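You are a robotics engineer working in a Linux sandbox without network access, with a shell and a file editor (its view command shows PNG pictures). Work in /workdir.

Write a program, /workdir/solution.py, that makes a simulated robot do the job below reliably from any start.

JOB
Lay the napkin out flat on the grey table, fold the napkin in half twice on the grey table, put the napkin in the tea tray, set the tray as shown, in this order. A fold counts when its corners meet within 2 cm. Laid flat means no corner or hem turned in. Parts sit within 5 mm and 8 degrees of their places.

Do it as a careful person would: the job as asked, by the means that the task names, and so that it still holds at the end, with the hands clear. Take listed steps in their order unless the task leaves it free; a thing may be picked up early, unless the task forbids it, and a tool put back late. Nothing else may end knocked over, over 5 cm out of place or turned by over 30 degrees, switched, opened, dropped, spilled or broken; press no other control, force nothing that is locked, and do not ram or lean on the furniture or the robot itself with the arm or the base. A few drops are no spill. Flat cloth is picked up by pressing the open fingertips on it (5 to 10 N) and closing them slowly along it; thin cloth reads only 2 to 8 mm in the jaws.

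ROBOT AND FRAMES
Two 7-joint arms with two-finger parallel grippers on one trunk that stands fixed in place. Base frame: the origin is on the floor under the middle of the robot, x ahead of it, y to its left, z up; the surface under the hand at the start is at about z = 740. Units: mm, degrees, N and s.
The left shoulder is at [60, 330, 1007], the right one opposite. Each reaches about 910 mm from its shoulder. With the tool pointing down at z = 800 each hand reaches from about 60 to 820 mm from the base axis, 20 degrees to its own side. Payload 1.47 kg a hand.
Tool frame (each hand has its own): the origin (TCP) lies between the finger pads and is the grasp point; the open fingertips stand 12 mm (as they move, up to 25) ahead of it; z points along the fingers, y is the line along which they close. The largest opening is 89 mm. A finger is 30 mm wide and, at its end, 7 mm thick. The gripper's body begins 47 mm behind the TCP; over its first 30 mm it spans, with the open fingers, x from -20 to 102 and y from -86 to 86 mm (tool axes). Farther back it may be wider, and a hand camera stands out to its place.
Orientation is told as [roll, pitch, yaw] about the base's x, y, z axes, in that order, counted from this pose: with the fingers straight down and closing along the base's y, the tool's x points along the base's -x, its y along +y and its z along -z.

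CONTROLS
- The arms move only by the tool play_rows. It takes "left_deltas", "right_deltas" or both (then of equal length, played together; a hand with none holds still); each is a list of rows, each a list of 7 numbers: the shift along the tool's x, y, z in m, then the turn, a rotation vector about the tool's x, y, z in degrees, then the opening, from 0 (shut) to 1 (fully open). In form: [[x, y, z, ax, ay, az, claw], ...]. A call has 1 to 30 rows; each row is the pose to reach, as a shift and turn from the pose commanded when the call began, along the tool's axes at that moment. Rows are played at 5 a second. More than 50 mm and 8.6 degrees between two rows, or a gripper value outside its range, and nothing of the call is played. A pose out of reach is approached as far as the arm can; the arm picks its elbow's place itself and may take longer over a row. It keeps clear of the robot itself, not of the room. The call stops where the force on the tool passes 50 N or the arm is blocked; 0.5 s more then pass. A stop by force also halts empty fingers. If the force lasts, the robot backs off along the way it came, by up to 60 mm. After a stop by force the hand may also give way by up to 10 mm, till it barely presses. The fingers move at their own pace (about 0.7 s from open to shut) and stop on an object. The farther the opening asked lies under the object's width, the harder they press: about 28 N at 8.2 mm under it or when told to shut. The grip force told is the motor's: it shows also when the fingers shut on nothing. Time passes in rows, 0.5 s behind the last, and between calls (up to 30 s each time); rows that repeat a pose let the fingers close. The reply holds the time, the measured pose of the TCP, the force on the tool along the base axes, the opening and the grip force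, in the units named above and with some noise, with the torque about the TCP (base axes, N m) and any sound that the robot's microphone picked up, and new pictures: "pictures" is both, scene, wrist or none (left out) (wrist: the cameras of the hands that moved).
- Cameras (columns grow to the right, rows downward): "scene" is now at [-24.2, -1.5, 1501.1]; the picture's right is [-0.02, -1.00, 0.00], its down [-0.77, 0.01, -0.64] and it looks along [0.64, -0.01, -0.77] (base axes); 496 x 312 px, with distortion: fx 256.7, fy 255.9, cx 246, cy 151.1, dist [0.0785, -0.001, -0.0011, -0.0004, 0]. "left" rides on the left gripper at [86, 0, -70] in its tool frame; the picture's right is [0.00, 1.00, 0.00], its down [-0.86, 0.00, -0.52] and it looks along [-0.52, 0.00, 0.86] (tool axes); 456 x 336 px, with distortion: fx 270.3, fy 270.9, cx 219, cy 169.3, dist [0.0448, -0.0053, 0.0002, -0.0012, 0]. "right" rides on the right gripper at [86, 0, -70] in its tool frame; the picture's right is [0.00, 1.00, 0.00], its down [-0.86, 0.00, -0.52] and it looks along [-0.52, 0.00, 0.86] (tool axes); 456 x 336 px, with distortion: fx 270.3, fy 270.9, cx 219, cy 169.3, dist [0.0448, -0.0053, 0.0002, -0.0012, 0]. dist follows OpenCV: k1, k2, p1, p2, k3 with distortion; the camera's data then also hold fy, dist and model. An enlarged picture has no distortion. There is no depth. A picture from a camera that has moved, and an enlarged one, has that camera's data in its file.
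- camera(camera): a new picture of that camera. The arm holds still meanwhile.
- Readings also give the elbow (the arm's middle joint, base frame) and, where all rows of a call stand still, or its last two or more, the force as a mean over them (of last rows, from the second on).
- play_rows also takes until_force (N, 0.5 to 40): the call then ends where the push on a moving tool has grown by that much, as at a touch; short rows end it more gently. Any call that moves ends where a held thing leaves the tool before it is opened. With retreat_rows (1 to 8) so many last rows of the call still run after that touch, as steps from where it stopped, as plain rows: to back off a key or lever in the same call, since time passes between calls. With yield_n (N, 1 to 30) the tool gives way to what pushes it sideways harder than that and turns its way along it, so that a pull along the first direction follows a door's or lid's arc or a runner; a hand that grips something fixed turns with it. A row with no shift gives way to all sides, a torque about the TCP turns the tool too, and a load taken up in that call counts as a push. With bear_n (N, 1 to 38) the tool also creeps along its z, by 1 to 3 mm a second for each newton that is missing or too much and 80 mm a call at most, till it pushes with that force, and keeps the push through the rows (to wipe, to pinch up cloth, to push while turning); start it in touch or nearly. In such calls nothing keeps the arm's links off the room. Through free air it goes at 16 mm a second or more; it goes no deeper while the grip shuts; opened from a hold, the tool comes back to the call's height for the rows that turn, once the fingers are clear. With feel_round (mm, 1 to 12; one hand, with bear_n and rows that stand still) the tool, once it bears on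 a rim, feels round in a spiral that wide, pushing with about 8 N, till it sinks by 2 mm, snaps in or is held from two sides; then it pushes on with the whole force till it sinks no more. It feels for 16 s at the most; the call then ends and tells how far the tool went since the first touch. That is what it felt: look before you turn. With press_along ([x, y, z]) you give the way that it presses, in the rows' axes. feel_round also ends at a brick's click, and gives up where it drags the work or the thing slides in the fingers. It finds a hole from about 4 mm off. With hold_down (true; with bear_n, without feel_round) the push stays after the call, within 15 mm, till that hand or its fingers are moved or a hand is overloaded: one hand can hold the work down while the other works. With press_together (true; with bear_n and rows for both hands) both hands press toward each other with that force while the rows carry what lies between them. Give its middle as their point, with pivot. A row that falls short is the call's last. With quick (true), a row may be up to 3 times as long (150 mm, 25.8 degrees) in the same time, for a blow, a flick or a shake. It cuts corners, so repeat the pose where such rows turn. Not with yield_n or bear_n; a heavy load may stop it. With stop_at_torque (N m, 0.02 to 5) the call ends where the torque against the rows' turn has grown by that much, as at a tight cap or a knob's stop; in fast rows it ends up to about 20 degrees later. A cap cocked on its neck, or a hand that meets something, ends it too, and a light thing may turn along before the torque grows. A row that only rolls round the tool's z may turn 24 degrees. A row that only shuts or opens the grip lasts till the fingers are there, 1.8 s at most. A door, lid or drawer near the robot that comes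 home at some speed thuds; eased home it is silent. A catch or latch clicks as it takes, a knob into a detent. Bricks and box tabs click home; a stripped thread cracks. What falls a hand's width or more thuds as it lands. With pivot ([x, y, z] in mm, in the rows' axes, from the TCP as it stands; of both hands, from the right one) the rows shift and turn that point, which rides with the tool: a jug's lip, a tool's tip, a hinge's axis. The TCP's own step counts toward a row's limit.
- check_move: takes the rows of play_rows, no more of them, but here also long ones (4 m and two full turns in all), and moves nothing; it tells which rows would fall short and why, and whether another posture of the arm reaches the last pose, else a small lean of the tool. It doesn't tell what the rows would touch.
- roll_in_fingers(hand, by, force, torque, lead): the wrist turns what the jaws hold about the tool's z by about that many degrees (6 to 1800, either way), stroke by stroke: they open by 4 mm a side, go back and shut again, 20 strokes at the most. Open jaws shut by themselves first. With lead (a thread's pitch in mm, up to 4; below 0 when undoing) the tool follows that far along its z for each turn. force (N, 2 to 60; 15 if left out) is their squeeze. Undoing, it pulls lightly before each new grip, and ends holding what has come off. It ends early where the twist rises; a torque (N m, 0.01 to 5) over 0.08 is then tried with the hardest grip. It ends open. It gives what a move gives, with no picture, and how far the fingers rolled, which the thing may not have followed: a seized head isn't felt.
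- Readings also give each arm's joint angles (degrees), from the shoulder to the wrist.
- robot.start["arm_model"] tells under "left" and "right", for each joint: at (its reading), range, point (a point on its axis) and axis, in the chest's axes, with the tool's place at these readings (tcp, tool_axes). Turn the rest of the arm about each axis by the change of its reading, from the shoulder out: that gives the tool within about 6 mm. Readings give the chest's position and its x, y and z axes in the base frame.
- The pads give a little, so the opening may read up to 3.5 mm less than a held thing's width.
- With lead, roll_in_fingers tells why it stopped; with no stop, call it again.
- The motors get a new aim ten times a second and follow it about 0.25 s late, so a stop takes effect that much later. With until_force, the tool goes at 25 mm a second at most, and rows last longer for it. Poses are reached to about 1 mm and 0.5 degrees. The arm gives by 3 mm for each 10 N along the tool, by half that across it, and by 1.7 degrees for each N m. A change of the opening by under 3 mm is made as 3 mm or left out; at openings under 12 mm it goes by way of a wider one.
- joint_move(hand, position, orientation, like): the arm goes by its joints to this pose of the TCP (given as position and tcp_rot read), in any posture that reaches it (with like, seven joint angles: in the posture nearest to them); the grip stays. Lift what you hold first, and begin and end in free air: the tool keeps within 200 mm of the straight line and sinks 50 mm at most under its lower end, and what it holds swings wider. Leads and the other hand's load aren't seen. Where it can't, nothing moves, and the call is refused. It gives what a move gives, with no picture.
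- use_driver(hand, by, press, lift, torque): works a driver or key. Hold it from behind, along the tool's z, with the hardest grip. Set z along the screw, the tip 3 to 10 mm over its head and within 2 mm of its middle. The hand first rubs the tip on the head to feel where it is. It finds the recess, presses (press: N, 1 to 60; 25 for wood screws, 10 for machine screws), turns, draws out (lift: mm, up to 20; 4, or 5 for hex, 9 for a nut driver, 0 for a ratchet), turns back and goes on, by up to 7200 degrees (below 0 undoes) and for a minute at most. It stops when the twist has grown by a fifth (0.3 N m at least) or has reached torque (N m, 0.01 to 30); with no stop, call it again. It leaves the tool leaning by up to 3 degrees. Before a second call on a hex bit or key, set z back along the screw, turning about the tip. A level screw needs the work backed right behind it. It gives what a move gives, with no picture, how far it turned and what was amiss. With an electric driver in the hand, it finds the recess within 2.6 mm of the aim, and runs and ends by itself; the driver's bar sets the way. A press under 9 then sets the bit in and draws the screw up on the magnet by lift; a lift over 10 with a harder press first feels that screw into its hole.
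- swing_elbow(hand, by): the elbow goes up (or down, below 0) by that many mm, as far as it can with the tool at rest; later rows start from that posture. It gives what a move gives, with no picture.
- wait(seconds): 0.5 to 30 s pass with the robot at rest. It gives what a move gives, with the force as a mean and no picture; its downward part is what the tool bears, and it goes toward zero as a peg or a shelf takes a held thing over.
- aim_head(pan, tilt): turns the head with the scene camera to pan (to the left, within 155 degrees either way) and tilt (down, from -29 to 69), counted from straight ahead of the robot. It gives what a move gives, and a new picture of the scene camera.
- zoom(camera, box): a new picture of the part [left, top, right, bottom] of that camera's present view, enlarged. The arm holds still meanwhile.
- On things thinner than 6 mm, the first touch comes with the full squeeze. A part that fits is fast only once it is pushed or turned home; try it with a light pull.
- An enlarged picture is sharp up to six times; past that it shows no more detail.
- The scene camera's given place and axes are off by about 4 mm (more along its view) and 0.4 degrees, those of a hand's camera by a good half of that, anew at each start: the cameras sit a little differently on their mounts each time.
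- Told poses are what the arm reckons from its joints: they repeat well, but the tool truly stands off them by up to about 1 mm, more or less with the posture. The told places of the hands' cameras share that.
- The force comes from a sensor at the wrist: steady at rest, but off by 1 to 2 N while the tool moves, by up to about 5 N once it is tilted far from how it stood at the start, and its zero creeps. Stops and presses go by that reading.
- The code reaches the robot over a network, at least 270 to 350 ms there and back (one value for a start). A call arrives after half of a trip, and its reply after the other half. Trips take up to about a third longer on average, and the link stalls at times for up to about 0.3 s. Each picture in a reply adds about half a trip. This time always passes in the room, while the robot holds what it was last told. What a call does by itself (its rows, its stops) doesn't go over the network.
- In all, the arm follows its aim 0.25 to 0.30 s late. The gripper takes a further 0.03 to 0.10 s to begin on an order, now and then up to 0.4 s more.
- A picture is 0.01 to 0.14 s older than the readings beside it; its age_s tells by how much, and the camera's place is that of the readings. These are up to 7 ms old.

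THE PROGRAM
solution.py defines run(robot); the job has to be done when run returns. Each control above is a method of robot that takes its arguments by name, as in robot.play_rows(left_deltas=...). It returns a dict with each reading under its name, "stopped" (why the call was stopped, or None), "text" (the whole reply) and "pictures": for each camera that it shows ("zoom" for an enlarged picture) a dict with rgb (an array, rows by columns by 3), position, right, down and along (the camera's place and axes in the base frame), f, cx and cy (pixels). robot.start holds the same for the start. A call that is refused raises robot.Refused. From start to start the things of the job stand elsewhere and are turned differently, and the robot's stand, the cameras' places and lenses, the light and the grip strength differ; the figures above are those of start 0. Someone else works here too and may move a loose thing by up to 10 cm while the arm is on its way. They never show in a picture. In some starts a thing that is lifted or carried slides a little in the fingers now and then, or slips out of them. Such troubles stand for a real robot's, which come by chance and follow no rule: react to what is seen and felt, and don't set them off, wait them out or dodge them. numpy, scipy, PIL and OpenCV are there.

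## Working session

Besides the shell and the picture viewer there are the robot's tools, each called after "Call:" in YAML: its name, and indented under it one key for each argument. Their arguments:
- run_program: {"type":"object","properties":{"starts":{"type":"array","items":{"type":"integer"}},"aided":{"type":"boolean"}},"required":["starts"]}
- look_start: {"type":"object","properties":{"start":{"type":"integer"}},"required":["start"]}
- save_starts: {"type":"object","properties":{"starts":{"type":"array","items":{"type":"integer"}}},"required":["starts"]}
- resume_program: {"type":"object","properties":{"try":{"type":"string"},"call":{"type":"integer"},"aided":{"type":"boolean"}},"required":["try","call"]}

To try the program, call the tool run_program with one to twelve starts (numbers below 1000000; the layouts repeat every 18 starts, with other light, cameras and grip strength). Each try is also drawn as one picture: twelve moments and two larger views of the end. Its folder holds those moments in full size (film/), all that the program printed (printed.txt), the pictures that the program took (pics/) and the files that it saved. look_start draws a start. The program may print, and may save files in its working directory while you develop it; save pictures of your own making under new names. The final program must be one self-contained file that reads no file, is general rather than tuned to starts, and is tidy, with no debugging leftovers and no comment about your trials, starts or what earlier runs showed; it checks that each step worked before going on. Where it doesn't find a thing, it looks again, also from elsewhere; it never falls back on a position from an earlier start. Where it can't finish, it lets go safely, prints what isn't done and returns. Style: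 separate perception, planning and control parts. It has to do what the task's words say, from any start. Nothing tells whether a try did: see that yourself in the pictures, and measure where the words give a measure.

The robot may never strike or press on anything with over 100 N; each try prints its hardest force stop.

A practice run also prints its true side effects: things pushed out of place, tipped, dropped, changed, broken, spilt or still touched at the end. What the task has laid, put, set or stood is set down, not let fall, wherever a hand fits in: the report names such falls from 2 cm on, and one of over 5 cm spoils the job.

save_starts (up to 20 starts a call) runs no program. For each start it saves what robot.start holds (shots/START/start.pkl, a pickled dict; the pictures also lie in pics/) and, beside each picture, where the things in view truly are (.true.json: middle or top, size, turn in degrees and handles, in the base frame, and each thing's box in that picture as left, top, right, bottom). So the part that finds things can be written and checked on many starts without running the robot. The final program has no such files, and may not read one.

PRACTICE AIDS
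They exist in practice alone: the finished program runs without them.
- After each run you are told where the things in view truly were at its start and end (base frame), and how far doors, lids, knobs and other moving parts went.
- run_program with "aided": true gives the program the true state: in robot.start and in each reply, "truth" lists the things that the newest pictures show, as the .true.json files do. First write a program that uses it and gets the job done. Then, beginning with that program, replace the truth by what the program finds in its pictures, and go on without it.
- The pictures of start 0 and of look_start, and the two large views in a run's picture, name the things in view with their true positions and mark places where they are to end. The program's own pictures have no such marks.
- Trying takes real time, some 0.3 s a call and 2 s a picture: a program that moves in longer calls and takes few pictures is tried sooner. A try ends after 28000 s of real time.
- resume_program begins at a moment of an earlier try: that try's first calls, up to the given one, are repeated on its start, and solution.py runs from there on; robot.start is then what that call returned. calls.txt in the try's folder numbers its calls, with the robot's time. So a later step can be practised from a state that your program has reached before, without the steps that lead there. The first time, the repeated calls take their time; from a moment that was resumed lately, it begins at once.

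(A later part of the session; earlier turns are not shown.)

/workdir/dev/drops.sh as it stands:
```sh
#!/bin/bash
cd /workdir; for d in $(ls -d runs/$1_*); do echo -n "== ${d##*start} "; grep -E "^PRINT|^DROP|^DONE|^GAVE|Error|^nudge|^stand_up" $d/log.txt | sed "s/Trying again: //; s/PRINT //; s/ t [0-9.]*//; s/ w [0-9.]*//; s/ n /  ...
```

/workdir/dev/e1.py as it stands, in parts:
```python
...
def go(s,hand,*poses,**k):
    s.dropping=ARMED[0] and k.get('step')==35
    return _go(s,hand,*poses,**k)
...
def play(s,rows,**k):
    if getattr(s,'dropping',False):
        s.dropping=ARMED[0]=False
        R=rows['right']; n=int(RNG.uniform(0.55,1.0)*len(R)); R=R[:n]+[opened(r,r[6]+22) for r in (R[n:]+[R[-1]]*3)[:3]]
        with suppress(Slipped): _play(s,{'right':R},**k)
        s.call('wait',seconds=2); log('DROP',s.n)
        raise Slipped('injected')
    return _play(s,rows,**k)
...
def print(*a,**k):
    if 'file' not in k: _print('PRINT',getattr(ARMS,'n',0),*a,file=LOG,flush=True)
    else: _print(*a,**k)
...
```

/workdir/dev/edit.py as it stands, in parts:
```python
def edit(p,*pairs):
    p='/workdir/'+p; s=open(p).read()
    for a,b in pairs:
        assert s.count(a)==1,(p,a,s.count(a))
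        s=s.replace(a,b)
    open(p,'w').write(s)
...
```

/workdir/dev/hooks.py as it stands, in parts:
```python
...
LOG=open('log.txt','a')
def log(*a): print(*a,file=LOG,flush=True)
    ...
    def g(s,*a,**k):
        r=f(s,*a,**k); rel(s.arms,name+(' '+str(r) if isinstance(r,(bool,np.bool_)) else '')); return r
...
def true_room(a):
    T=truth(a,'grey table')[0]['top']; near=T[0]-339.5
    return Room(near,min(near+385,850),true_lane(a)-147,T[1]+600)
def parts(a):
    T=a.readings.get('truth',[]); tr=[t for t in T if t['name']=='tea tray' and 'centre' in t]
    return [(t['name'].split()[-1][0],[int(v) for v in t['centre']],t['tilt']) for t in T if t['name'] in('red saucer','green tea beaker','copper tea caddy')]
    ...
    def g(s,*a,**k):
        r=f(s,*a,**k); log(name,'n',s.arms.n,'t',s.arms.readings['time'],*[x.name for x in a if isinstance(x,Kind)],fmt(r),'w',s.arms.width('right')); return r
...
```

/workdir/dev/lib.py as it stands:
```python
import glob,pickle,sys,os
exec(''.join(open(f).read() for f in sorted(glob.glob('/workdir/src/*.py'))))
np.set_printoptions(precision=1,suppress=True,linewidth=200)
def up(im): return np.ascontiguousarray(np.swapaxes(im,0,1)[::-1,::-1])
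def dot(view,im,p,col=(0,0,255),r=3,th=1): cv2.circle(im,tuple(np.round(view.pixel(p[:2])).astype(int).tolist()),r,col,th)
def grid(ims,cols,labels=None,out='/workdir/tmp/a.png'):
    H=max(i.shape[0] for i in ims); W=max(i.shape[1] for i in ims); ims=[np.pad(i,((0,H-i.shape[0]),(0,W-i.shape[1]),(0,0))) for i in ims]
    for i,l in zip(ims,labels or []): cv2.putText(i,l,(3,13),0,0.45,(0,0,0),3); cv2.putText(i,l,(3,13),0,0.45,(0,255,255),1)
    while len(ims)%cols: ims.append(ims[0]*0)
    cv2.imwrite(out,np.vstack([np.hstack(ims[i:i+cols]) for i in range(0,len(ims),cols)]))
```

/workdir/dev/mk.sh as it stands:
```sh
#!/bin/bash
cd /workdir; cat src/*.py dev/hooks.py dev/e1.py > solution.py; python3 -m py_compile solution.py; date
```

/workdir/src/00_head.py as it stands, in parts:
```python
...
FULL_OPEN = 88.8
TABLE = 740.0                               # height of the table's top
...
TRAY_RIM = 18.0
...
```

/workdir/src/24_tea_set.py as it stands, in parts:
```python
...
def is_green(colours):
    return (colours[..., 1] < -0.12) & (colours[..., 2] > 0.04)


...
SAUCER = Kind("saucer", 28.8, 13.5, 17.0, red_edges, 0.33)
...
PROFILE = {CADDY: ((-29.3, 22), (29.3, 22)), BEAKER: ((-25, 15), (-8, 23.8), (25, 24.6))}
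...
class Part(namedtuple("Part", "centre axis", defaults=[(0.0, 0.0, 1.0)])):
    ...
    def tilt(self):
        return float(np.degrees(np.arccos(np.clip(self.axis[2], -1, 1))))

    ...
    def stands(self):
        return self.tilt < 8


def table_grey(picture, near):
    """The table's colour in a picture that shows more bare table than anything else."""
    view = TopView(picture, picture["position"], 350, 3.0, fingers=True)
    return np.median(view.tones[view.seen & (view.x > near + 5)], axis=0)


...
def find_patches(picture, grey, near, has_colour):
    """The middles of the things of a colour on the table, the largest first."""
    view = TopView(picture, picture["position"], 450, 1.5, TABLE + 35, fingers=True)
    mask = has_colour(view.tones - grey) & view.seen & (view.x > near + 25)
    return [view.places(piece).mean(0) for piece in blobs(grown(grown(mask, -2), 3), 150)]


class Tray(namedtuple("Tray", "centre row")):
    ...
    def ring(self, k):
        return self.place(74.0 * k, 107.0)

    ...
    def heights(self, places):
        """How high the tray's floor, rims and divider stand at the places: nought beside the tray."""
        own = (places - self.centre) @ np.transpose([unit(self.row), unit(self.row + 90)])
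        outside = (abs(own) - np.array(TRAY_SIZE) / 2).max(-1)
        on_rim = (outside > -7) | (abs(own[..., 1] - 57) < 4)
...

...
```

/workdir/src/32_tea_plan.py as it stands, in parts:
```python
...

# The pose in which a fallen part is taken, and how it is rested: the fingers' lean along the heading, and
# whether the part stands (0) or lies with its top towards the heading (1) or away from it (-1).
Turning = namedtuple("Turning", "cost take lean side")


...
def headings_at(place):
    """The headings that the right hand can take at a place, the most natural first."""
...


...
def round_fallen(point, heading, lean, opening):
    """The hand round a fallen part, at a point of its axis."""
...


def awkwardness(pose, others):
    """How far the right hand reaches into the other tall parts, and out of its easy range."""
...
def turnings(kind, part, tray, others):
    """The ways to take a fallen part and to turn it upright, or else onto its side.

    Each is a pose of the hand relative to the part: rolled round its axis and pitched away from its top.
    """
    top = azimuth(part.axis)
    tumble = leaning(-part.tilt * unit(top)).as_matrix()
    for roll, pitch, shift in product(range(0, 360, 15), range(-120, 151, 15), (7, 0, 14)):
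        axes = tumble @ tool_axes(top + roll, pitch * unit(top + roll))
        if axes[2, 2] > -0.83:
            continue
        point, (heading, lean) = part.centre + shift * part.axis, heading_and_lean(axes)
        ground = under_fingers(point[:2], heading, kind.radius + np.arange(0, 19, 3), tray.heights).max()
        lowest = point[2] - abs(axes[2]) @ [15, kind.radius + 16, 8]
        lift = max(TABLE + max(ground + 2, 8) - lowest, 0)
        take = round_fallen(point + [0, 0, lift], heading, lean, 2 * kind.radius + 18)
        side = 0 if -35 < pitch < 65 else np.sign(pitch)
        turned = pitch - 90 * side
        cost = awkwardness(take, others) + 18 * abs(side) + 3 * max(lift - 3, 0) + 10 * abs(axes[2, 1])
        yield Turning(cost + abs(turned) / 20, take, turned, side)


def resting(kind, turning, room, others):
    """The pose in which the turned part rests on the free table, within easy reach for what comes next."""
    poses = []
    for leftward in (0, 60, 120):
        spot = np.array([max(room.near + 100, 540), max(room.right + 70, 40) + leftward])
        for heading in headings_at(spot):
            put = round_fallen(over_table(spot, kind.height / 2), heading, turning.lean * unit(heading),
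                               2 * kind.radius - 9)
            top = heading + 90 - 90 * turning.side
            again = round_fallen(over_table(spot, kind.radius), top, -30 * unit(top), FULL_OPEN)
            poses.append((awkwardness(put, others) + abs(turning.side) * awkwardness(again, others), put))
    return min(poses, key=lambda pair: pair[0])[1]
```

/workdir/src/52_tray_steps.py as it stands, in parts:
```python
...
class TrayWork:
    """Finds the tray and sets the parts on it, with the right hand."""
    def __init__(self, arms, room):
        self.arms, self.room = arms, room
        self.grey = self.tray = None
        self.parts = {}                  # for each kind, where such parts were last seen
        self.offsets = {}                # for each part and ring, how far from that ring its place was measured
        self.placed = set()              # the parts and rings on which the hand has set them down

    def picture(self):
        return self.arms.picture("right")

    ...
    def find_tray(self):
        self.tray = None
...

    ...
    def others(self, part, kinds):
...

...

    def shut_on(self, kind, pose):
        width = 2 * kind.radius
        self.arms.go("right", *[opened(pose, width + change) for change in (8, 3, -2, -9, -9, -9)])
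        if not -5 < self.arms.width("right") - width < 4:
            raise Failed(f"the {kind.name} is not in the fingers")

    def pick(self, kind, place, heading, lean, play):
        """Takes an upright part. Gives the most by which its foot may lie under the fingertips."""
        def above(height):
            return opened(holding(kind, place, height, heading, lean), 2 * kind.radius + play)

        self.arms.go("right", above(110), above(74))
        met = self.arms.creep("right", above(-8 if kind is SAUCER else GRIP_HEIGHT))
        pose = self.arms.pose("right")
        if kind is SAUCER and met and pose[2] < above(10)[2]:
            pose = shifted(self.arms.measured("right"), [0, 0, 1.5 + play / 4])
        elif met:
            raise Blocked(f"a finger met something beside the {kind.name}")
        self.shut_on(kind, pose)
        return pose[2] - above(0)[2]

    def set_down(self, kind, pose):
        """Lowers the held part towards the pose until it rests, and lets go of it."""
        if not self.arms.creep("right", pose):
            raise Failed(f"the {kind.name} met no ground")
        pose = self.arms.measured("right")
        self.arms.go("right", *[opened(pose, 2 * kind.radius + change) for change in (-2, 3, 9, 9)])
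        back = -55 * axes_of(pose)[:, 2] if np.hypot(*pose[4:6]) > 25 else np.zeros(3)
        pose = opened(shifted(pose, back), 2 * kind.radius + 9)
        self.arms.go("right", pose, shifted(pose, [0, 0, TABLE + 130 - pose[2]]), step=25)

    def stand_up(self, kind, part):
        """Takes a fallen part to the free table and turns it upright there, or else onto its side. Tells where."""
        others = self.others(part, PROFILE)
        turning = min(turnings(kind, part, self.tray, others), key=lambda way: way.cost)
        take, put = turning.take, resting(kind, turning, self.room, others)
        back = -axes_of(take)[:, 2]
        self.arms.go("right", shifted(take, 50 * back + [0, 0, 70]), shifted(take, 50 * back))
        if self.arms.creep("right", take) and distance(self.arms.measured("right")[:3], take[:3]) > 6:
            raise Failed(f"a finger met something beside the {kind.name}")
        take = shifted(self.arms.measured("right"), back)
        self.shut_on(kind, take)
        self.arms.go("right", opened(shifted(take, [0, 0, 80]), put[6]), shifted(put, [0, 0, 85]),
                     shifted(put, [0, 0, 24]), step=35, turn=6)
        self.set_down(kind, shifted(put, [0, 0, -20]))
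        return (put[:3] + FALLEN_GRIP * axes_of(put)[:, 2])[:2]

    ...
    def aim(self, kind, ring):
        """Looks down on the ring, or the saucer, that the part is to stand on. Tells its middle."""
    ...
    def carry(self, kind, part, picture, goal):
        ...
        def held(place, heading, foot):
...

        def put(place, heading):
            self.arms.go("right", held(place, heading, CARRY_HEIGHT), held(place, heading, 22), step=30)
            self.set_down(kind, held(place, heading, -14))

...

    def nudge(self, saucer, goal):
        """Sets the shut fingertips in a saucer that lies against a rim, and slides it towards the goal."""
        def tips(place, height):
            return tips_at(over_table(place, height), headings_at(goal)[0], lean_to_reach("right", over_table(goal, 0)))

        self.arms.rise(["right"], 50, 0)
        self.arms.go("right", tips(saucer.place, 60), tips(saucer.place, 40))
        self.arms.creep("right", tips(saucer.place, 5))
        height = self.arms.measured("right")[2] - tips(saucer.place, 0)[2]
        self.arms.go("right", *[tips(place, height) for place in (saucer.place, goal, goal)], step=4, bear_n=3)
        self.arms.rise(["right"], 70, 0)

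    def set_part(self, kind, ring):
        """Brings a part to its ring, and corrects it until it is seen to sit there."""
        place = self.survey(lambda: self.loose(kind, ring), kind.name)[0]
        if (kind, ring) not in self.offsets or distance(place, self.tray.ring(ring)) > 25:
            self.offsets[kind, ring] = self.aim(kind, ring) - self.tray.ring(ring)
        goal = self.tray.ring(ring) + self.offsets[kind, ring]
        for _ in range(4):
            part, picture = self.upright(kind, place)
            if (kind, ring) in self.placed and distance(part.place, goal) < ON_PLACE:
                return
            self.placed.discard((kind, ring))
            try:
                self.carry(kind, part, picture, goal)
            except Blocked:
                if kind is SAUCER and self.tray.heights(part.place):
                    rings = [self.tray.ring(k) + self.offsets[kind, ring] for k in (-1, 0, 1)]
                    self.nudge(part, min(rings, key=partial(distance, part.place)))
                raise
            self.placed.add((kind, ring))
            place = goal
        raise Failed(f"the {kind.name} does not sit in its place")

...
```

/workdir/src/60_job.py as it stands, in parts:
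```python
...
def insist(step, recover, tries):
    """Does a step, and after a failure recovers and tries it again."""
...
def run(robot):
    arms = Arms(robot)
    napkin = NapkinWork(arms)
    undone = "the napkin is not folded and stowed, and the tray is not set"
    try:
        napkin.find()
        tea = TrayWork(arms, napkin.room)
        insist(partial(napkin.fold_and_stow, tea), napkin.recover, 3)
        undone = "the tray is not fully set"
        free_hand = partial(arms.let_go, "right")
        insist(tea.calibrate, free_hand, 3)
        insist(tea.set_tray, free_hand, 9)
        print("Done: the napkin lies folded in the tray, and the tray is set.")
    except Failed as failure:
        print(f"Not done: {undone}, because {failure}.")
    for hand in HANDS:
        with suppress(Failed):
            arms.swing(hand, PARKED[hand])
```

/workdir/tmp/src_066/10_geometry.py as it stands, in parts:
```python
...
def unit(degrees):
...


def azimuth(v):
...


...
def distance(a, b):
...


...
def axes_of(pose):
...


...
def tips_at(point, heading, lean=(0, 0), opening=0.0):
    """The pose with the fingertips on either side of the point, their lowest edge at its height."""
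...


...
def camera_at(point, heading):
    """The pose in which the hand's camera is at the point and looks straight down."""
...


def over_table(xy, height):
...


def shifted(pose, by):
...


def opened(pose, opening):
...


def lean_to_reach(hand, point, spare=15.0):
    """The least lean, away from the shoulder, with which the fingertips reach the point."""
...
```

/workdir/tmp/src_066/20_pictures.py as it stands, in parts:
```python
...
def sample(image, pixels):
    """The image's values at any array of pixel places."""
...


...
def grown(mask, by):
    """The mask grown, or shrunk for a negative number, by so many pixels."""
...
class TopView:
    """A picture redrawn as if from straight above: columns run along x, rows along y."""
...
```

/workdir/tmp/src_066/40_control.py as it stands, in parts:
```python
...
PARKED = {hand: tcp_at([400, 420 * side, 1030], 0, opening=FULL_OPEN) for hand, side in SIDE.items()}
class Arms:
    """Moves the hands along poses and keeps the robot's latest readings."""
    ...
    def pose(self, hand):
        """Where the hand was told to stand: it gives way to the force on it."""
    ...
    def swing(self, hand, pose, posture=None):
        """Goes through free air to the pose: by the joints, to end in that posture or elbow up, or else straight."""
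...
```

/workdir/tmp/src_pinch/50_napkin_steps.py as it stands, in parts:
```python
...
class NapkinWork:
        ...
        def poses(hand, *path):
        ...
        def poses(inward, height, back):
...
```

View /workdir/tmp/a.png

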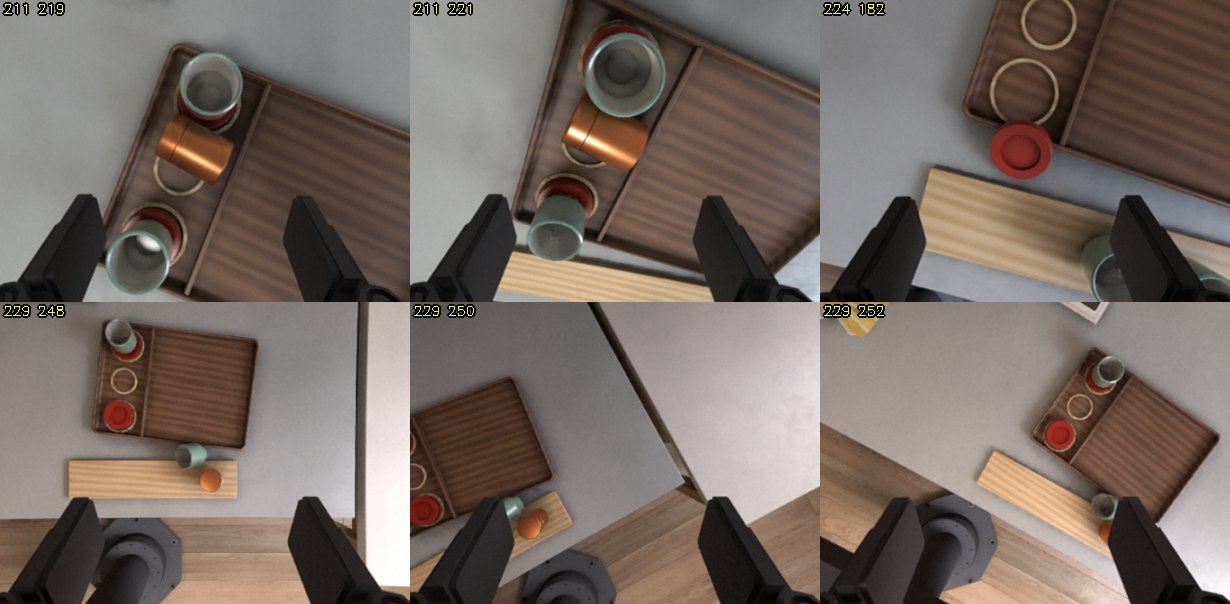

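```bash
cd /workdir && cat > tmp/t.py <<'E'
exec(open('/workdir/dev/lib.py').read())
ims=[]
for n in (248,250,252):
    p=pickle.load(open(f'runs/069_start229/pic_{n}.pkl','rb')); pic=p['pic']
    near=[t for t in p['truth'] if t['name']=='grey table'][0]['top'][0]-339.5
    if n==248: grey=table_grey(pic,near); print(grey.round(2).tolist(), near)
    v=TopView(pic,[543,-293],70,1.5,TABLE+35,fingers=True); c=v.tones-grey
    m=is_green(c); print(n,m.sum(),grown(grown(m,-2),3).sum(),find_patches(pic,grey,near,is_green))
    sel=c[...,1]<-0.1; print(np.percentile(c[sel],[10,50,90],axis=0).round(2).tolist(), sel.sum())
    im=v.rgb[...,::-1].copy(); im2=im.copy(); im2[m]=(0,255,0); im3=im.copy(); im3[c[...,1]<-0.12]=(255,0,0)
    ims+=[cv2.resize(up(i),None,fx=2,fy=2) for i in (im,im2,im3)]
grid(ims,9)
E
python3 tmp/t.py; grep -h "^pick" runs/06[789]_*/log.txt | grep saucer | awk '{print int($7)}' | sort -n | uniq -c | tr '\n' ' '
```

```text
[4.889999866485596, 0.05999999865889549, 0.03999999910593033] 410.5
248 157 118 []
[[-0.18, -0.22, 0.01], [0.15, -0.19, 0.03], [0.32, -0.13, 0.07]] 538
250 130 62 []
[[-0.54, -0.24, -0.03], [-0.11, -0.2, 0.03], [0.23, -0.12, 0.05]] 586
252 68 55 []
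[[-0.52, -0.15, 0.05], [-0.1, -0.13, 0.06], [0.09, -0.11, 0.09]] 102
      5 1      17 2       2 3       1 6       1 8       2 9      29 10      50 11       6 12 
```

View /workdir/tmp/a.png

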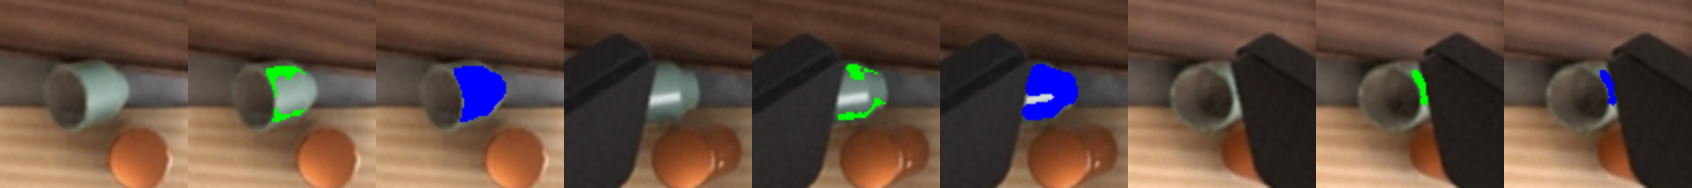

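```bash
cd /workdir && cat > tmp/t.py <<'E'
exec(open('/workdir/dev/lib.py').read())
import random
F=[]
for d in sorted(glob.glob('runs/06[3-9]_start*')):
    fs=sorted(glob.glob(d+'/pic_*.pkl')); grey=None; got=[]
    for f in fs:
        p=pickle.load(open(f,'rb')); pic=p['pic']
        if pic['position'][2]<1250 or not p['truth']: continue
        T=[t for t in p['truth'] if t['name']=='grey table']
        if not T or pic['position'][1]>200: continue
        near=T[0]['top'][0]-339.5
        if grey is None: grey=table_grey(pic,near)
        got.append((f,pic,grey,near,[(t['centre'],t['tilt']) for t in p['truth'] if t['name']=='green tea beaker']))
    random.seed(1); tilt=[g for g in got if any(t>20 for _,t in g[4])]
    F+=random.sample(got,min(3,len(got)))+tilt[:2]
print(len(F))
rules={'old':lambda c:(c[...,1]<-0.12)&(c[...,2]>0.04),'0':lambda c:(c[...,1]<-0.12)&(c[...,2]>0.0),'-.03':lambda c:(c[...,1]<-0.12)&(c[...,2]>-0.03),
 'diff.16':lambda c:(c[...,1]<-0.12)&(c[...,2]-c[...,1]>0.16),'diff.16b':lambda c:(c[...,1]<-0.1)&(c[...,2]-c[...,1]>0.16)&(c[...,2]>-0.02)}
for name,r in rules.items():
    fp=[];miss=[];n=0
    for f,pic,grey,near,B in F:
        P=find_patches(pic,grey,near,r)
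        fp+=[(f[5:],q.round().tolist()) for q in P if all(distance(q,b[:2])>45 for b,_ in B)]
        for b,t in B:
            if t>20:
                n+=1
                if all(distance(q,b[:2])>45 for q in P): miss.append(f[5:])
    print(name,'fp',len(fp),fp[:4],'miss',len(miss),'/',n,miss[:5])
E
python3 tmp/t.py
```

```text
192
old fp 0 [] miss 6 / 61 ['067_start205/pic_204.pkl', '067_start205/pic_206.pkl', '069_start229/pic_114.pkl', '069_start229/pic_158.pkl', '069_start229/pic_096.pkl']
0 fp 0 [] miss 3 / 61 ['067_start205/pic_204.pkl', '067_start205/pic_206.pkl', '069_start229/pic_114.pkl']
-.03 fp 0 [] miss 3 / 61 ['067_start205/pic_204.pkl', '067_start205/pic_206.pkl', '069_start229/pic_114.pkl']
diff.16 fp 0 [] miss 3 / 61 ['067_start205/pic_204.pkl', '067_start205/pic_206.pkl', '069_start229/pic_114.pkl']
diff.16b fp 0 [] miss 3 / 61 ['067_start205/pic_204.pkl', '067_start205/pic_206.pkl', '069_start229/pic_114.pkl']
```

```bash
cd /workdir && cp -r src tmp/src_069 && cat > tmp/ed.py <<'E'
exec(open('/workdir/dev/edit.py').read())
edit('src/24_tea_set.py',("(colours[..., 2] > 0.04)","(colours[..., 2] > -0.02)"))
edit('src/32_tea_plan.py',
("""# The pose in which a fallen part is taken, and how it is rested: the fingers' lean along the heading, and
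# whether the part stands (0) or lies with its top towards the heading (1) or away from it (-1).
Turning = namedtuple("Turning", "cost take lean side")
""","""# The pose in which a fallen part is taken, its width in the fingers, and how it is rested: the fingers' lean
# along the heading, and the direction of its top from that heading, or None if it stands.
Turning = namedtuple("Turning", "cost take width lean top")
"""),
("""        yield Turning(cost + abs(turned) / 20, take, turned, side)
""","""        yield Turning(cost + abs(turned) / 20, take, 2 * kind.radius, turned, 90 - 90 * side if side else None)


def by_its_ends(kind, part, others):
    \"\"\"The ways to take a lying part by its two ends, and to lay it down as it is.\"\"\"
    length = PROFILE[kind][-1][0] - PROFILE[kind][0][0]
    for top, pitch in product((-90, 90), (0, -20, 20)):
        heading = azimuth(part.axis) - top
        take = round_fallen(part.centre + [0, 0, 3], heading, pitch * unit(heading), length + 18)
        yield Turning(awkwardness(take, others) + 40 + 3 * abs(part.tilt - 90), take, length, pitch, top)


def alike(pose, other):
    \"\"\"Whether in two poses the fingers close at much the same place, and along much the same line.\"\"\"
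    return distance(pose[:3], other[:3]) < 25 and abs(axes_of(pose)[:, 1] @ axes_of(other)[:, 1]) > 0.9
"""),
("""                               2 * kind.radius - 9)
            top = heading + 90 - 90 * turning.side
            again = round_fallen(over_table(spot, kind.radius), top, -30 * unit(top), FULL_OPEN)
            poses.append((awkwardness(put, others) + abs(turning.side) * awkwardness(again, others), put))
    return min(poses, key=lambda pair: pair[0])[1]
""","""                               turning.width - 9)
            cost = awkwardness(put, others)
            if turning.top is not None:
                top = heading + turning.top
                again = round_fallen(over_table(spot, kind.radius), top, -30 * unit(top), FULL_OPEN)
                cost += awkwardness(again, others)
            poses.append((cost, put))
    return min(poses, key=lambda pair: pair[0])[1]


def clear_of_rims(tray, place, others):
    \"\"\"The nearest place where a saucer has room for the fingers, off the tray's rims and the other parts.\"\"\"
    room = np.multiply.outer(np.arange(0, 41, 4), unit(np.arange(0, 360, 10)).T)
    spots = [place + step for step in product(range(-60, 61, 4), repeat=2)]
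    clear = [spot for spot in spots if tray.heights(spot + room).max() < TRAY_RIM
             and all(distance(spot, other) > 2 * SAUCER.radius for other in others)]
    return min(clear, key=partial(distance, place), default=place)
"""))
edit('src/52_tray_steps.py',
("""        self.placed = set()              # the parts and rings on which the hand has set them down
""","""        self.placed = set()              # the parts and rings on which the hand has set them down
        self.missed = []                 # the poses in which a fallen part could not be taken
"""),
("""    def shut_on(self, kind, pose):
        width = 2 * kind.radius
""","""    def shut_on(self, kind, width, pose):
"""),
("""        self.shut_on(kind, pose)
        return pose[2]""","""        self.shut_on(kind, 2 * kind.radius, pose)
        return pose[2]"""),
("""        if kind is SAUCER and met and pose[2] < above(10)[2]:""","""        if kind is SAUCER and met and pose[2] < above(12)[2]:"""),
("""    def set_down(self, kind, pose):""","""    def set_down(self, kind, width, pose):"""),
("""opened(pose, 2 * kind.radius + change) for change in (-2, 3, 9, 9)""","""opened(pose, width + change) for change in (-2, 3, 9, 9)"""),
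("""opened(shifted(pose, back), 2 * kind.radius + 9)""","""opened(shifted(pose, back), width + 9)"""),
("""        turning = min(turnings(kind, part, self.tray, others), key=lambda way: way.cost)
""","""        turning = min([*turnings(kind, part, self.tray, others), *by_its_ends(kind, part, others)],
                      key=lambda way: way.cost + 100 * sum(alike(way.take, pose) for pose in self.missed))
"""),
("""        back = -axes_of(take)[:, 2]
        self.arms.go("right", shifted(take, 50""","""        back = -axes_of(take)[:, 2]
        self.missed.append(take)
        self.arms.go("right", shifted(take, 50"""),
("""        self.shut_on(kind, take)
""","""        self.shut_on(kind, turning.width, take)
        self.missed.clear()
"""),
("""self.set_down(kind, shifted(put, [0, 0, -20]))""","""self.set_down(kind, turning.width, shifted(put, [0, 0, -20]))"""),
("""self.set_down(kind, held(place, heading, -14))""","""self.set_down(kind, 2 * kind.radius, held(place, heading, -14))"""),
("""    def nudge(self, saucer, goal):
        \"\"\"Sets the shut fingertips in a saucer that lies against a rim, and slides it towards the goal.\"\"\"
        def tips(place, height):
            return tips_at(over_table(place, height), headings_at(goal)[0], lean_to_reach("right", over_table(goal, 0)))

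""","""    def nudge(self, saucer):
        \"\"\"Sets the shut fingertips in a saucer that lies against a rim, and slides it clear.\"\"\"
        def tips(place, height):
            return tips_at(over_table(place, height), headings_at(goal)[0], lean_to_reach("right", over_table(goal, 0)))

        goal = clear_of_rims(self.tray, saucer.place, self.others(saucer, self.parts))
        if distance(goal, saucer.place) < 3:
            return
"""),
("""                if kind is SAUCER and self.tray.heights(part.place):
                    rings = [self.tray.ring(k) + self.offsets[kind, ring] for k in (-1, 0, 1)]
                    self.nudge(part, min(rings, key=partial(distance, part.place)))
""","""                if kind is SAUCER:
                    self.nudge(part)
"""))
E
python3 tmp/ed.py; cat > dev/e_nodrop.py <<'E'
_print=print
def print(*a,**k):
    if 'file' not in k: _print('PRINT',getattr(ARMS,'n',0),*a,file=LOG,flush=True)
    else: _print(*a,**k)
_ft=TrayWork.set_tray
def st(s):
    s.find_tray(); log('STATE',s.arms.n,parts(s.arms)); _ft(s)
TrayWork.set_tray=st
@guarded
def run(robot):
    global ARMS
    ARMS=a=Arms(robot); a.swing('right',camera_at(over_table([560,-300],520),0)); a.picture('right'); room=true_room(a); w=TrayWork(a,room)
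    free=partial(a.let_go,'right')
    try: insist(w.set_tray,free,5); log('DONE')
    except Failed as f: log('GAVE UP',f)
    a.swing('right',PARKED['right'])
E
cp dev/e_nodrop.py dev/e1.py; bash dev/mk.sh; sed -n '166,172p' runs/069_start224/calls.txt | cut -c1-100; sed -n '212,217p' runs/069_start211/calls.txt | cut -c1-100;  sed -n '232,236p' runs/069_start229/calls.txt | cut -c1-100
```

```text
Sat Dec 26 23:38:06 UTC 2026
166 324.4 s play_rows
167 329.7 s play_rows
168 332.4 s play_rows
169 334.3 s joint_move
170 334.7 s camera
171 336.6 s joint_move
172 337.0 s camera
212 426.7 s play_rows
213 429.6 s joint_move
214 431.1 s play_rows
215 431.4 s camera
216 433.3 s joint_move
217 433.7 s camera
232 426.0 s play_rows
233 428.2 s joint_move
234 428.6 s camera
235 430.3 s joint_move
236 430.6 s camera
```

Call:
resume_program:
  try: "069_start224"
  call: 168
  aided: true

```text
start 224: the program ran to its end; ended at 625 s after 145 calls; force stops 0; side effects: none; picture: runs/070_start224/film.png
truly, at the start (base frame, mm): napkin middle [606.0, 389.0, 758.0], its own corners [[557.0, 414.0, 741.0], [623.0, 482.0, 755.0], [736.0, 383.0, 741.0], [553.0, 331.0, 741.0]], 33% lying open; grey table top [800.0, -85.0, 740.0], turned 90.0 degrees; tea tray top [740.0, -330.0, 745.0], turned -95.0 degrees; tea tray middle [744.0, -280.0, 749.0], turned -95.0 degrees; red saucer middle [606.0, -27.0, 747.0], turned 66.0 degrees; green tea beaker middle [542.0, -281.0, 774.0], turned -89.0 degrees; red saucer middle [542.0, -209.0, 756.0], turned -89.0 degrees; green tea beaker middle [543.0, -349.0, 774.0], turned -89.0 degrees; copper tea caddy middle [557.0, -503.0, 762.0], turned -177.0 degrees; cup board middle [542.0, -273.0, 744.0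], turned -89.0 degrees
truly, at the end (base frame, mm): napkin middle [606.0, 389.0, 758.0], its own corners [[557.0, 414.0, 741.0], [623.0, 482.0, 755.0], [736.0, 383.0, 741.0], [553.0, 331.0, 741.0]], 33% lying open; grey table top [800.0, -85.0, 740.0], turned 90.0 degrees; tea tray top [738.0, -330.0, 745.0], turned -94.0 degrees; tea tray middle [741.0, -280.0, 749.0], turned -94.0 degrees; red saucer middle [821.0, -176.0, 752.0], turned 33.0 degrees; green tea beaker middle [821.0, -175.0, 779.0], turned -34.0 degrees; red saucer middle [675.0, -166.0, 752.0], turned -133.0 degrees; green tea beaker middle [676.0, -166.0, 779.0], turned -85.0 degrees; copper tea caddy middle [748.0, -171.0, 775.0], turned -138.0 degrees; cup board middle [528.0, -276.0, 744.0], turned -85.0 degrees
```

Call:
resume_program:
  try: "069_start211"
  call: 176
  aided: true

```text
start 211: the program ran to its end; ended at 569 s after 107 calls; force stops 0; side effects: none; picture: runs/071_start211/film.png
truly, at the start (base frame, mm): napkin middle [653.0, 408.0, 758.0], its own corners [[547.0, 418.0, 741.0], [652.0, 494.0, 745.0], [792.0, 414.0, 741.0], [610.0, 330.0, 741.0]], 35% lying open; grey table top [750.0, -35.0, 740.0], turned 90.0 degrees; tea tray top [678.0, -306.0, 745.0], turned -97.0 degrees; tea tray middle [684.0, -256.0, 749.0], turned -97.0 degrees; red saucer middle [492.0, -70.0, 756.0], turned -90.0 degrees; green tea beaker middle [492.0, -218.0, 774.0], turned -90.0 degrees; red saucer middle [492.0, -146.0, 756.0], turned -90.0 degrees; green tea beaker middle [499.0, -433.0, 765.0], turned -7.0 degrees; copper tea caddy middle [501.0, -327.0, 779.0], turned 18.0 degrees; cup board middle [492.0, -210.0, 744.0], turned -90.0 degrees
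truly, at the end (base frame, mm): napkin middle [653.0, 408.0, 758.0], its own corners [[547.0, 418.0, 741.0], [652.0, 494.0, 745.0], [792.0, 414.0, 741.0], [610.0, 330.0, 741.0]], 35% lying open; grey table top [750.0, -35.0, 740.0], turned 90.0 degrees; tea tray top [678.0, -306.0, 745.0], turned -97.0 degrees; tea tray middle [684.0, -256.0, 749.0], turned -97.0 degrees; red saucer middle [624.0, -139.0, 752.0], turned 171.0 degrees; green tea beaker middle [624.0, -139.0, 779.0], turned 173.0 degrees; red saucer middle [769.0, -157.0, 752.0], turned 140.0 degrees; green tea beaker middle [770.0, -157.0, 779.0], turned 18.0 degrees; copper tea caddy middle [697.0, -149.0, 775.0], turned 92.0 degrees; cup board middle [492.0, -210.0, 744.0], turned -90.0 degrees
```

Call:
resume_program:
  try: "069_start229"
  call: 232
  aided: true

```text
start 229: the program ran to its end; ended at 623 s after 121 calls; force stops 0; side effects: none; picture: runs/072_start229/film.png
truly, at the start (base frame, mm): napkin middle [653.0, 408.0, 758.0], its own corners [[547.0, 418.0, 741.0], [652.0, 494.0, 745.0], [792.0, 414.0, 741.0], [610.0, 330.0, 741.0]], 35% lying open; grey table top [750.0, -35.0, 740.0], turned 90.0 degrees; tea tray top [678.0, -306.0, 745.0], turned -97.0 degrees; tea tray middle [684.0, -256.0, 749.0], turned -97.0 degrees; red saucer middle [492.0, -70.0, 756.0], turned -90.0 degrees; green tea beaker middle [492.0, -218.0, 774.0], turned -90.0 degrees; red saucer middle [492.0, -146.0, 756.0], turned -90.0 degrees; green tea beaker middle [499.0, -433.0, 765.0], turned -7.0 degrees; copper tea caddy middle [501.0, -327.0, 779.0], turned 18.0 degrees; cup board middle [492.0, -210.0, 744.0], turned -90.0 degrees
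truly, at the end (base frame, mm): napkin middle [653.0, 408.0, 758.0], its own corners [[547.0, 418.0, 741.0], [652.0, 494.0, 745.0], [792.0, 414.0, 741.0], [610.0, 330.0, 741.0]], 35% lying open; grey table top [750.0, -35.0, 740.0], turned 90.0 degrees; tea tray top [678.0, -305.0, 745.0], turned -97.0 degrees; tea tray middle [684.0, -256.0, 749.0], turned -97.0 degrees; red saucer middle [626.0, -138.0, 752.0], turned 170.0 degrees; green tea beaker middle [769.0, -157.0, 779.0], turned -132.0 degrees; red saucer middle [769.0, -157.0, 752.0], turned 170.0 degrees; green tea beaker middle [543.0, -293.0, 770.0], turned 23.0 degrees; copper tea caddy middle [497.0, -327.0, 779.0], turned 19.0 degrees; cup board middle [492.0, -210.0, 744.0], turned -90.0 degrees
```

```bash
cd /workdir && bash dev/drops.sh 070; bash dev/drops.sh 071; bash dev/drops.sh 072; grep -E "^STATE|^locate|^PRINT|^nudge|^pick|^NOTE" runs/070_start224/log.txt | cut -c1-170 | head -24;  grep -E "^STATE|^locate|^PRINT|^survey" runs/072_start229/log.txt | cut -c1-170 | head -12
```

```text
== 224 nudge 36 ;38 met saucer.;stand_up 113 caddy ;DONE;

== 211 stand_up 18 caddy ;stand_up 29 caddy ;DONE;

== 229 36 the place for the beaker is not to be seen.;57 the place for the beaker is not to be seen.;78 the place for the beaker is not to be seen.;99 the place for the beaker is not to be seen.;GAVE UP the place for the beaker is not to be seen;

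STATE 4 [('s', [821, -178, 752], 0), ('b', [543, -281, 774], 0), ('s', [620, -180, 759], 30), ('b', [543, -349, 774], 0), ('c', [557, -503, 762], 90)]
locate n 12 t 347.8 saucer [ 820.5 -176.7] 0 w 88.8
pick n 15 t 363.2 saucer 8.9 w 57.5
locate n 23 t 375.6 saucer [ 820.2 -175.7] 0 w 88.4
locate n 29 t 383.4 saucer [ 619.3 -178.9] 0 w 88.4
nudge n 36 t 402.1  w 58.0
PRINT 38 Trying again: a finger met something beside the saucer.
STATE 41 [('s', [820, -176, 752], 0), ('b', [529, -284, 774], 0), ('s', [590, -179, 747], 0), ('b', [535, -352, 774], 0), ('c', [557, -503, 762], 90)]
locate n 47 t 423.7 saucer [ 820.6 -175.3] 0 w 88.8
locate n 53 t 431.7 saucer [ 588.8 -177.7] 0 w 88.8
pick n 56 t 443.1 saucer 1.7 w 58.0
locate n 64 t 455.7 saucer [ 674.9 -166. ] 0 w 88.8
locate n 70 t 466.4 beaker [ 528.4 -284.4] 0 w 88.8
pick n 73 t 476.3 beaker 31.8 w 48.1
locate n 81 t 489.7 beaker [ 820.4 -174.1] 0 w 88.4
locate n 87 t 499.0 beaker [ 534.  -351.7] 0 w 88.4
pick n 90 t 508.5 beaker 31.7 w 48.1
locate n 98 t 521.0 beaker [ 675.4 -165.3] 0 w 88.8
locate n 106 t 534.6 caddy [ 556.5 -502.1  761. ] 89 w 88.8
locate n 117 t 563.7 caddy [560.   41.3 768.6] 1 w 88.4
pick n 120 t 577.8 caddy 31.6 w 43.3
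locate n 130 t 593.6 caddy [ 748.8 -170.7  779.6] 3 w 88.8
locate n 134 t 602.5 beaker [ 820.2 -174.6] 0 w 88.8
locate n 138 t 610.3 beaker [ 675.1 -165.3] 0 w 88.8
survey n 4 t 429.6 Tray(centre=array([ 688.8, -251.2]), row=np.float64(-6.643399931667204)) w 88.8
STATE 4 [('s', [625, -140, 752], 0), ('b', [768, -158, 779], 0), ('s', [768, -157, 752], 0), ('b', [543, -293, 770], 47), ('c', [497, -327, 779], 0)]
survey n 6 t 431.7 Tray(centre=array([ 688.8, -251. ]), row=np.float64(-6.6470220284749075)) w 88.8
locate n 8 t 435.5 beaker [ 768.5 -156.2] 0 w 88.8
survey n 10 t 438.3 [array([ 628.4, -136.5])] w 88.8
locate n 14 t 443.1 saucer [ 625.9 -138. ] 0 w 88.8
locate n 25 t 466.6 saucer [ 626.6 -136.4] 0 w 88.8
survey n 27 t 469.2 [array([ 775.3, -152.8]), array([ 548.5, -299.9])] w 88.8
survey n 31 t 475.5 Tray(centre=array([ 689.1, -250.3]), row=np.float64(-6.829609875331698)) w 88.8
survey n 35 t 483.6 Tray(centre=array([ 689. , -250.1]), row=np.float64(-6.649324809563723)) w 88.8
PRINT 36 Trying again: the place for the beaker is not to be seen.
survey n 38 t 487.3 Tray(centre=array([ 689.1, -250.1]), row=np.float64(-6.681265072491328)) w 88.8
```

```bash
cd /workdir && cat > tmp/ed.py <<'E'
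exec(open('/workdir/dev/edit.py').read())
edit('src/52_tray_steps.py',
("""        self.offsets = {}                # for each part and ring, how far from that ring its place was measured
""","""        self.offsets = {}                # for each ring, how far from its expected place a close look has shown it
"""),
("""        if (kind, ring) not in self.offsets or distance(place, self.tray.ring(ring)) > 25:
            self.offsets[kind, ring] = self.aim(kind, ring) - self.tray.ring(ring)
        goal = self.tray.ring(ring) + self.offsets[kind, ring]
""","""        if ring not in self.offsets or distance(place, self.tray.ring(ring)) > 25:
            self.offsets[ring] = self.aim(kind, ring) - self.tray.ring(ring)
        goal = self.tray.ring(ring) + self.offsets[ring]
"""))
edit('src/60_job.py',
("""        insist(tea.set_tray, free_hand, 9)
""","""        insist(tea.set_tray, free_hand, 9)
        undone = "the napkin no longer lies well in the tray"
        insist(partial(napkin.settle, tea.tray), free_hand, 2)
"""))
E
python3 tmp/ed.py; cat dev/e_all.py; cat dev/sum.sh
```

```text
def wrapm(cls,name,post):
    f=getattr(cls,name)
    def g(s,*a,**k):
        try: return f(s,*a,**k)
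        finally: post(s)
    setattr(cls,name,g)
def flat(s): C=tc(s.arms); log('FLAT',s.arms.n,np.round(np.linalg.norm(C-np.roll(C,-1,0),axis=1)),C[:,2]-740)
wrapm(NapkinWork,'flatten',flat)
wrapm(NapkinWork,'fold_once',lambda s:gaps(s.arms,'1'))
wrapm(NapkinWork,'fold_again',lambda s:gaps(s.arms,'2'))
wrapm(NapkinWork,'carry_over',lambda s:log('HANG',(tc(s.arms)-s.arms.pose('right')[:3]+[0,0,25]).astype(int).tolist(),s.arms.width('right')))
def st(s):
    gaps(s.arms,'3'); import shutil; shutil.copy(sorted(__import__('glob').glob('pic_*.pkl'))[-1],f'look_{s.arms.n:03d}.pkl')
wrapm(NapkinWork,'settle',st)
_init=Arms.__init__
def init(s,r):
    global ARMS; ARMS=s; _init(s,r)
Arms.__init__=init
_print=print
def print(*a,**k):
    if 'file' not in k: _print('PRINT',getattr(ARMS,'n',0),*a,file=LOG,flush=True)
    _print(*a,**k)
run=guarded(run)
bash /workdir/dev/logs.sh $1 "${2:-^ASYM|^GAPS|^HANG|Failed|Slipped|Error|NOTE|^FLAT}" 135 | grep -v "raise " | tr '\n' ';' | sed 's/;==/\n==/g; s/  */ /g; s/ w [0-9. ]*;/;/g; s/\. / /g; s/\.\]/]/g' | cut -c1-600
```

```bash
cd /workdir && python3 - <<'E'
d=open('dev/e_drop.py').read()
inj=d[:d.index('_print=print')]
st="""_ft=TrayWork.set_tray
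def st2(s):
    s.find_tray(); log('STATE',s.arms.n,parts(s.arms)); _ft(s)
TrayWork.set_tray=st2
"""
open('dev/e_alldrop.py','w').write(inj.replace("RNG.uniform(0.55,1.0)","RNG.uniform(0.4,1.0)")+st+open('dev/e_all.py').read())
E
cp dev/e_alldrop.py dev/e1.py; bash dev/mk.sh
```

```text
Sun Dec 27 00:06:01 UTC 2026
```

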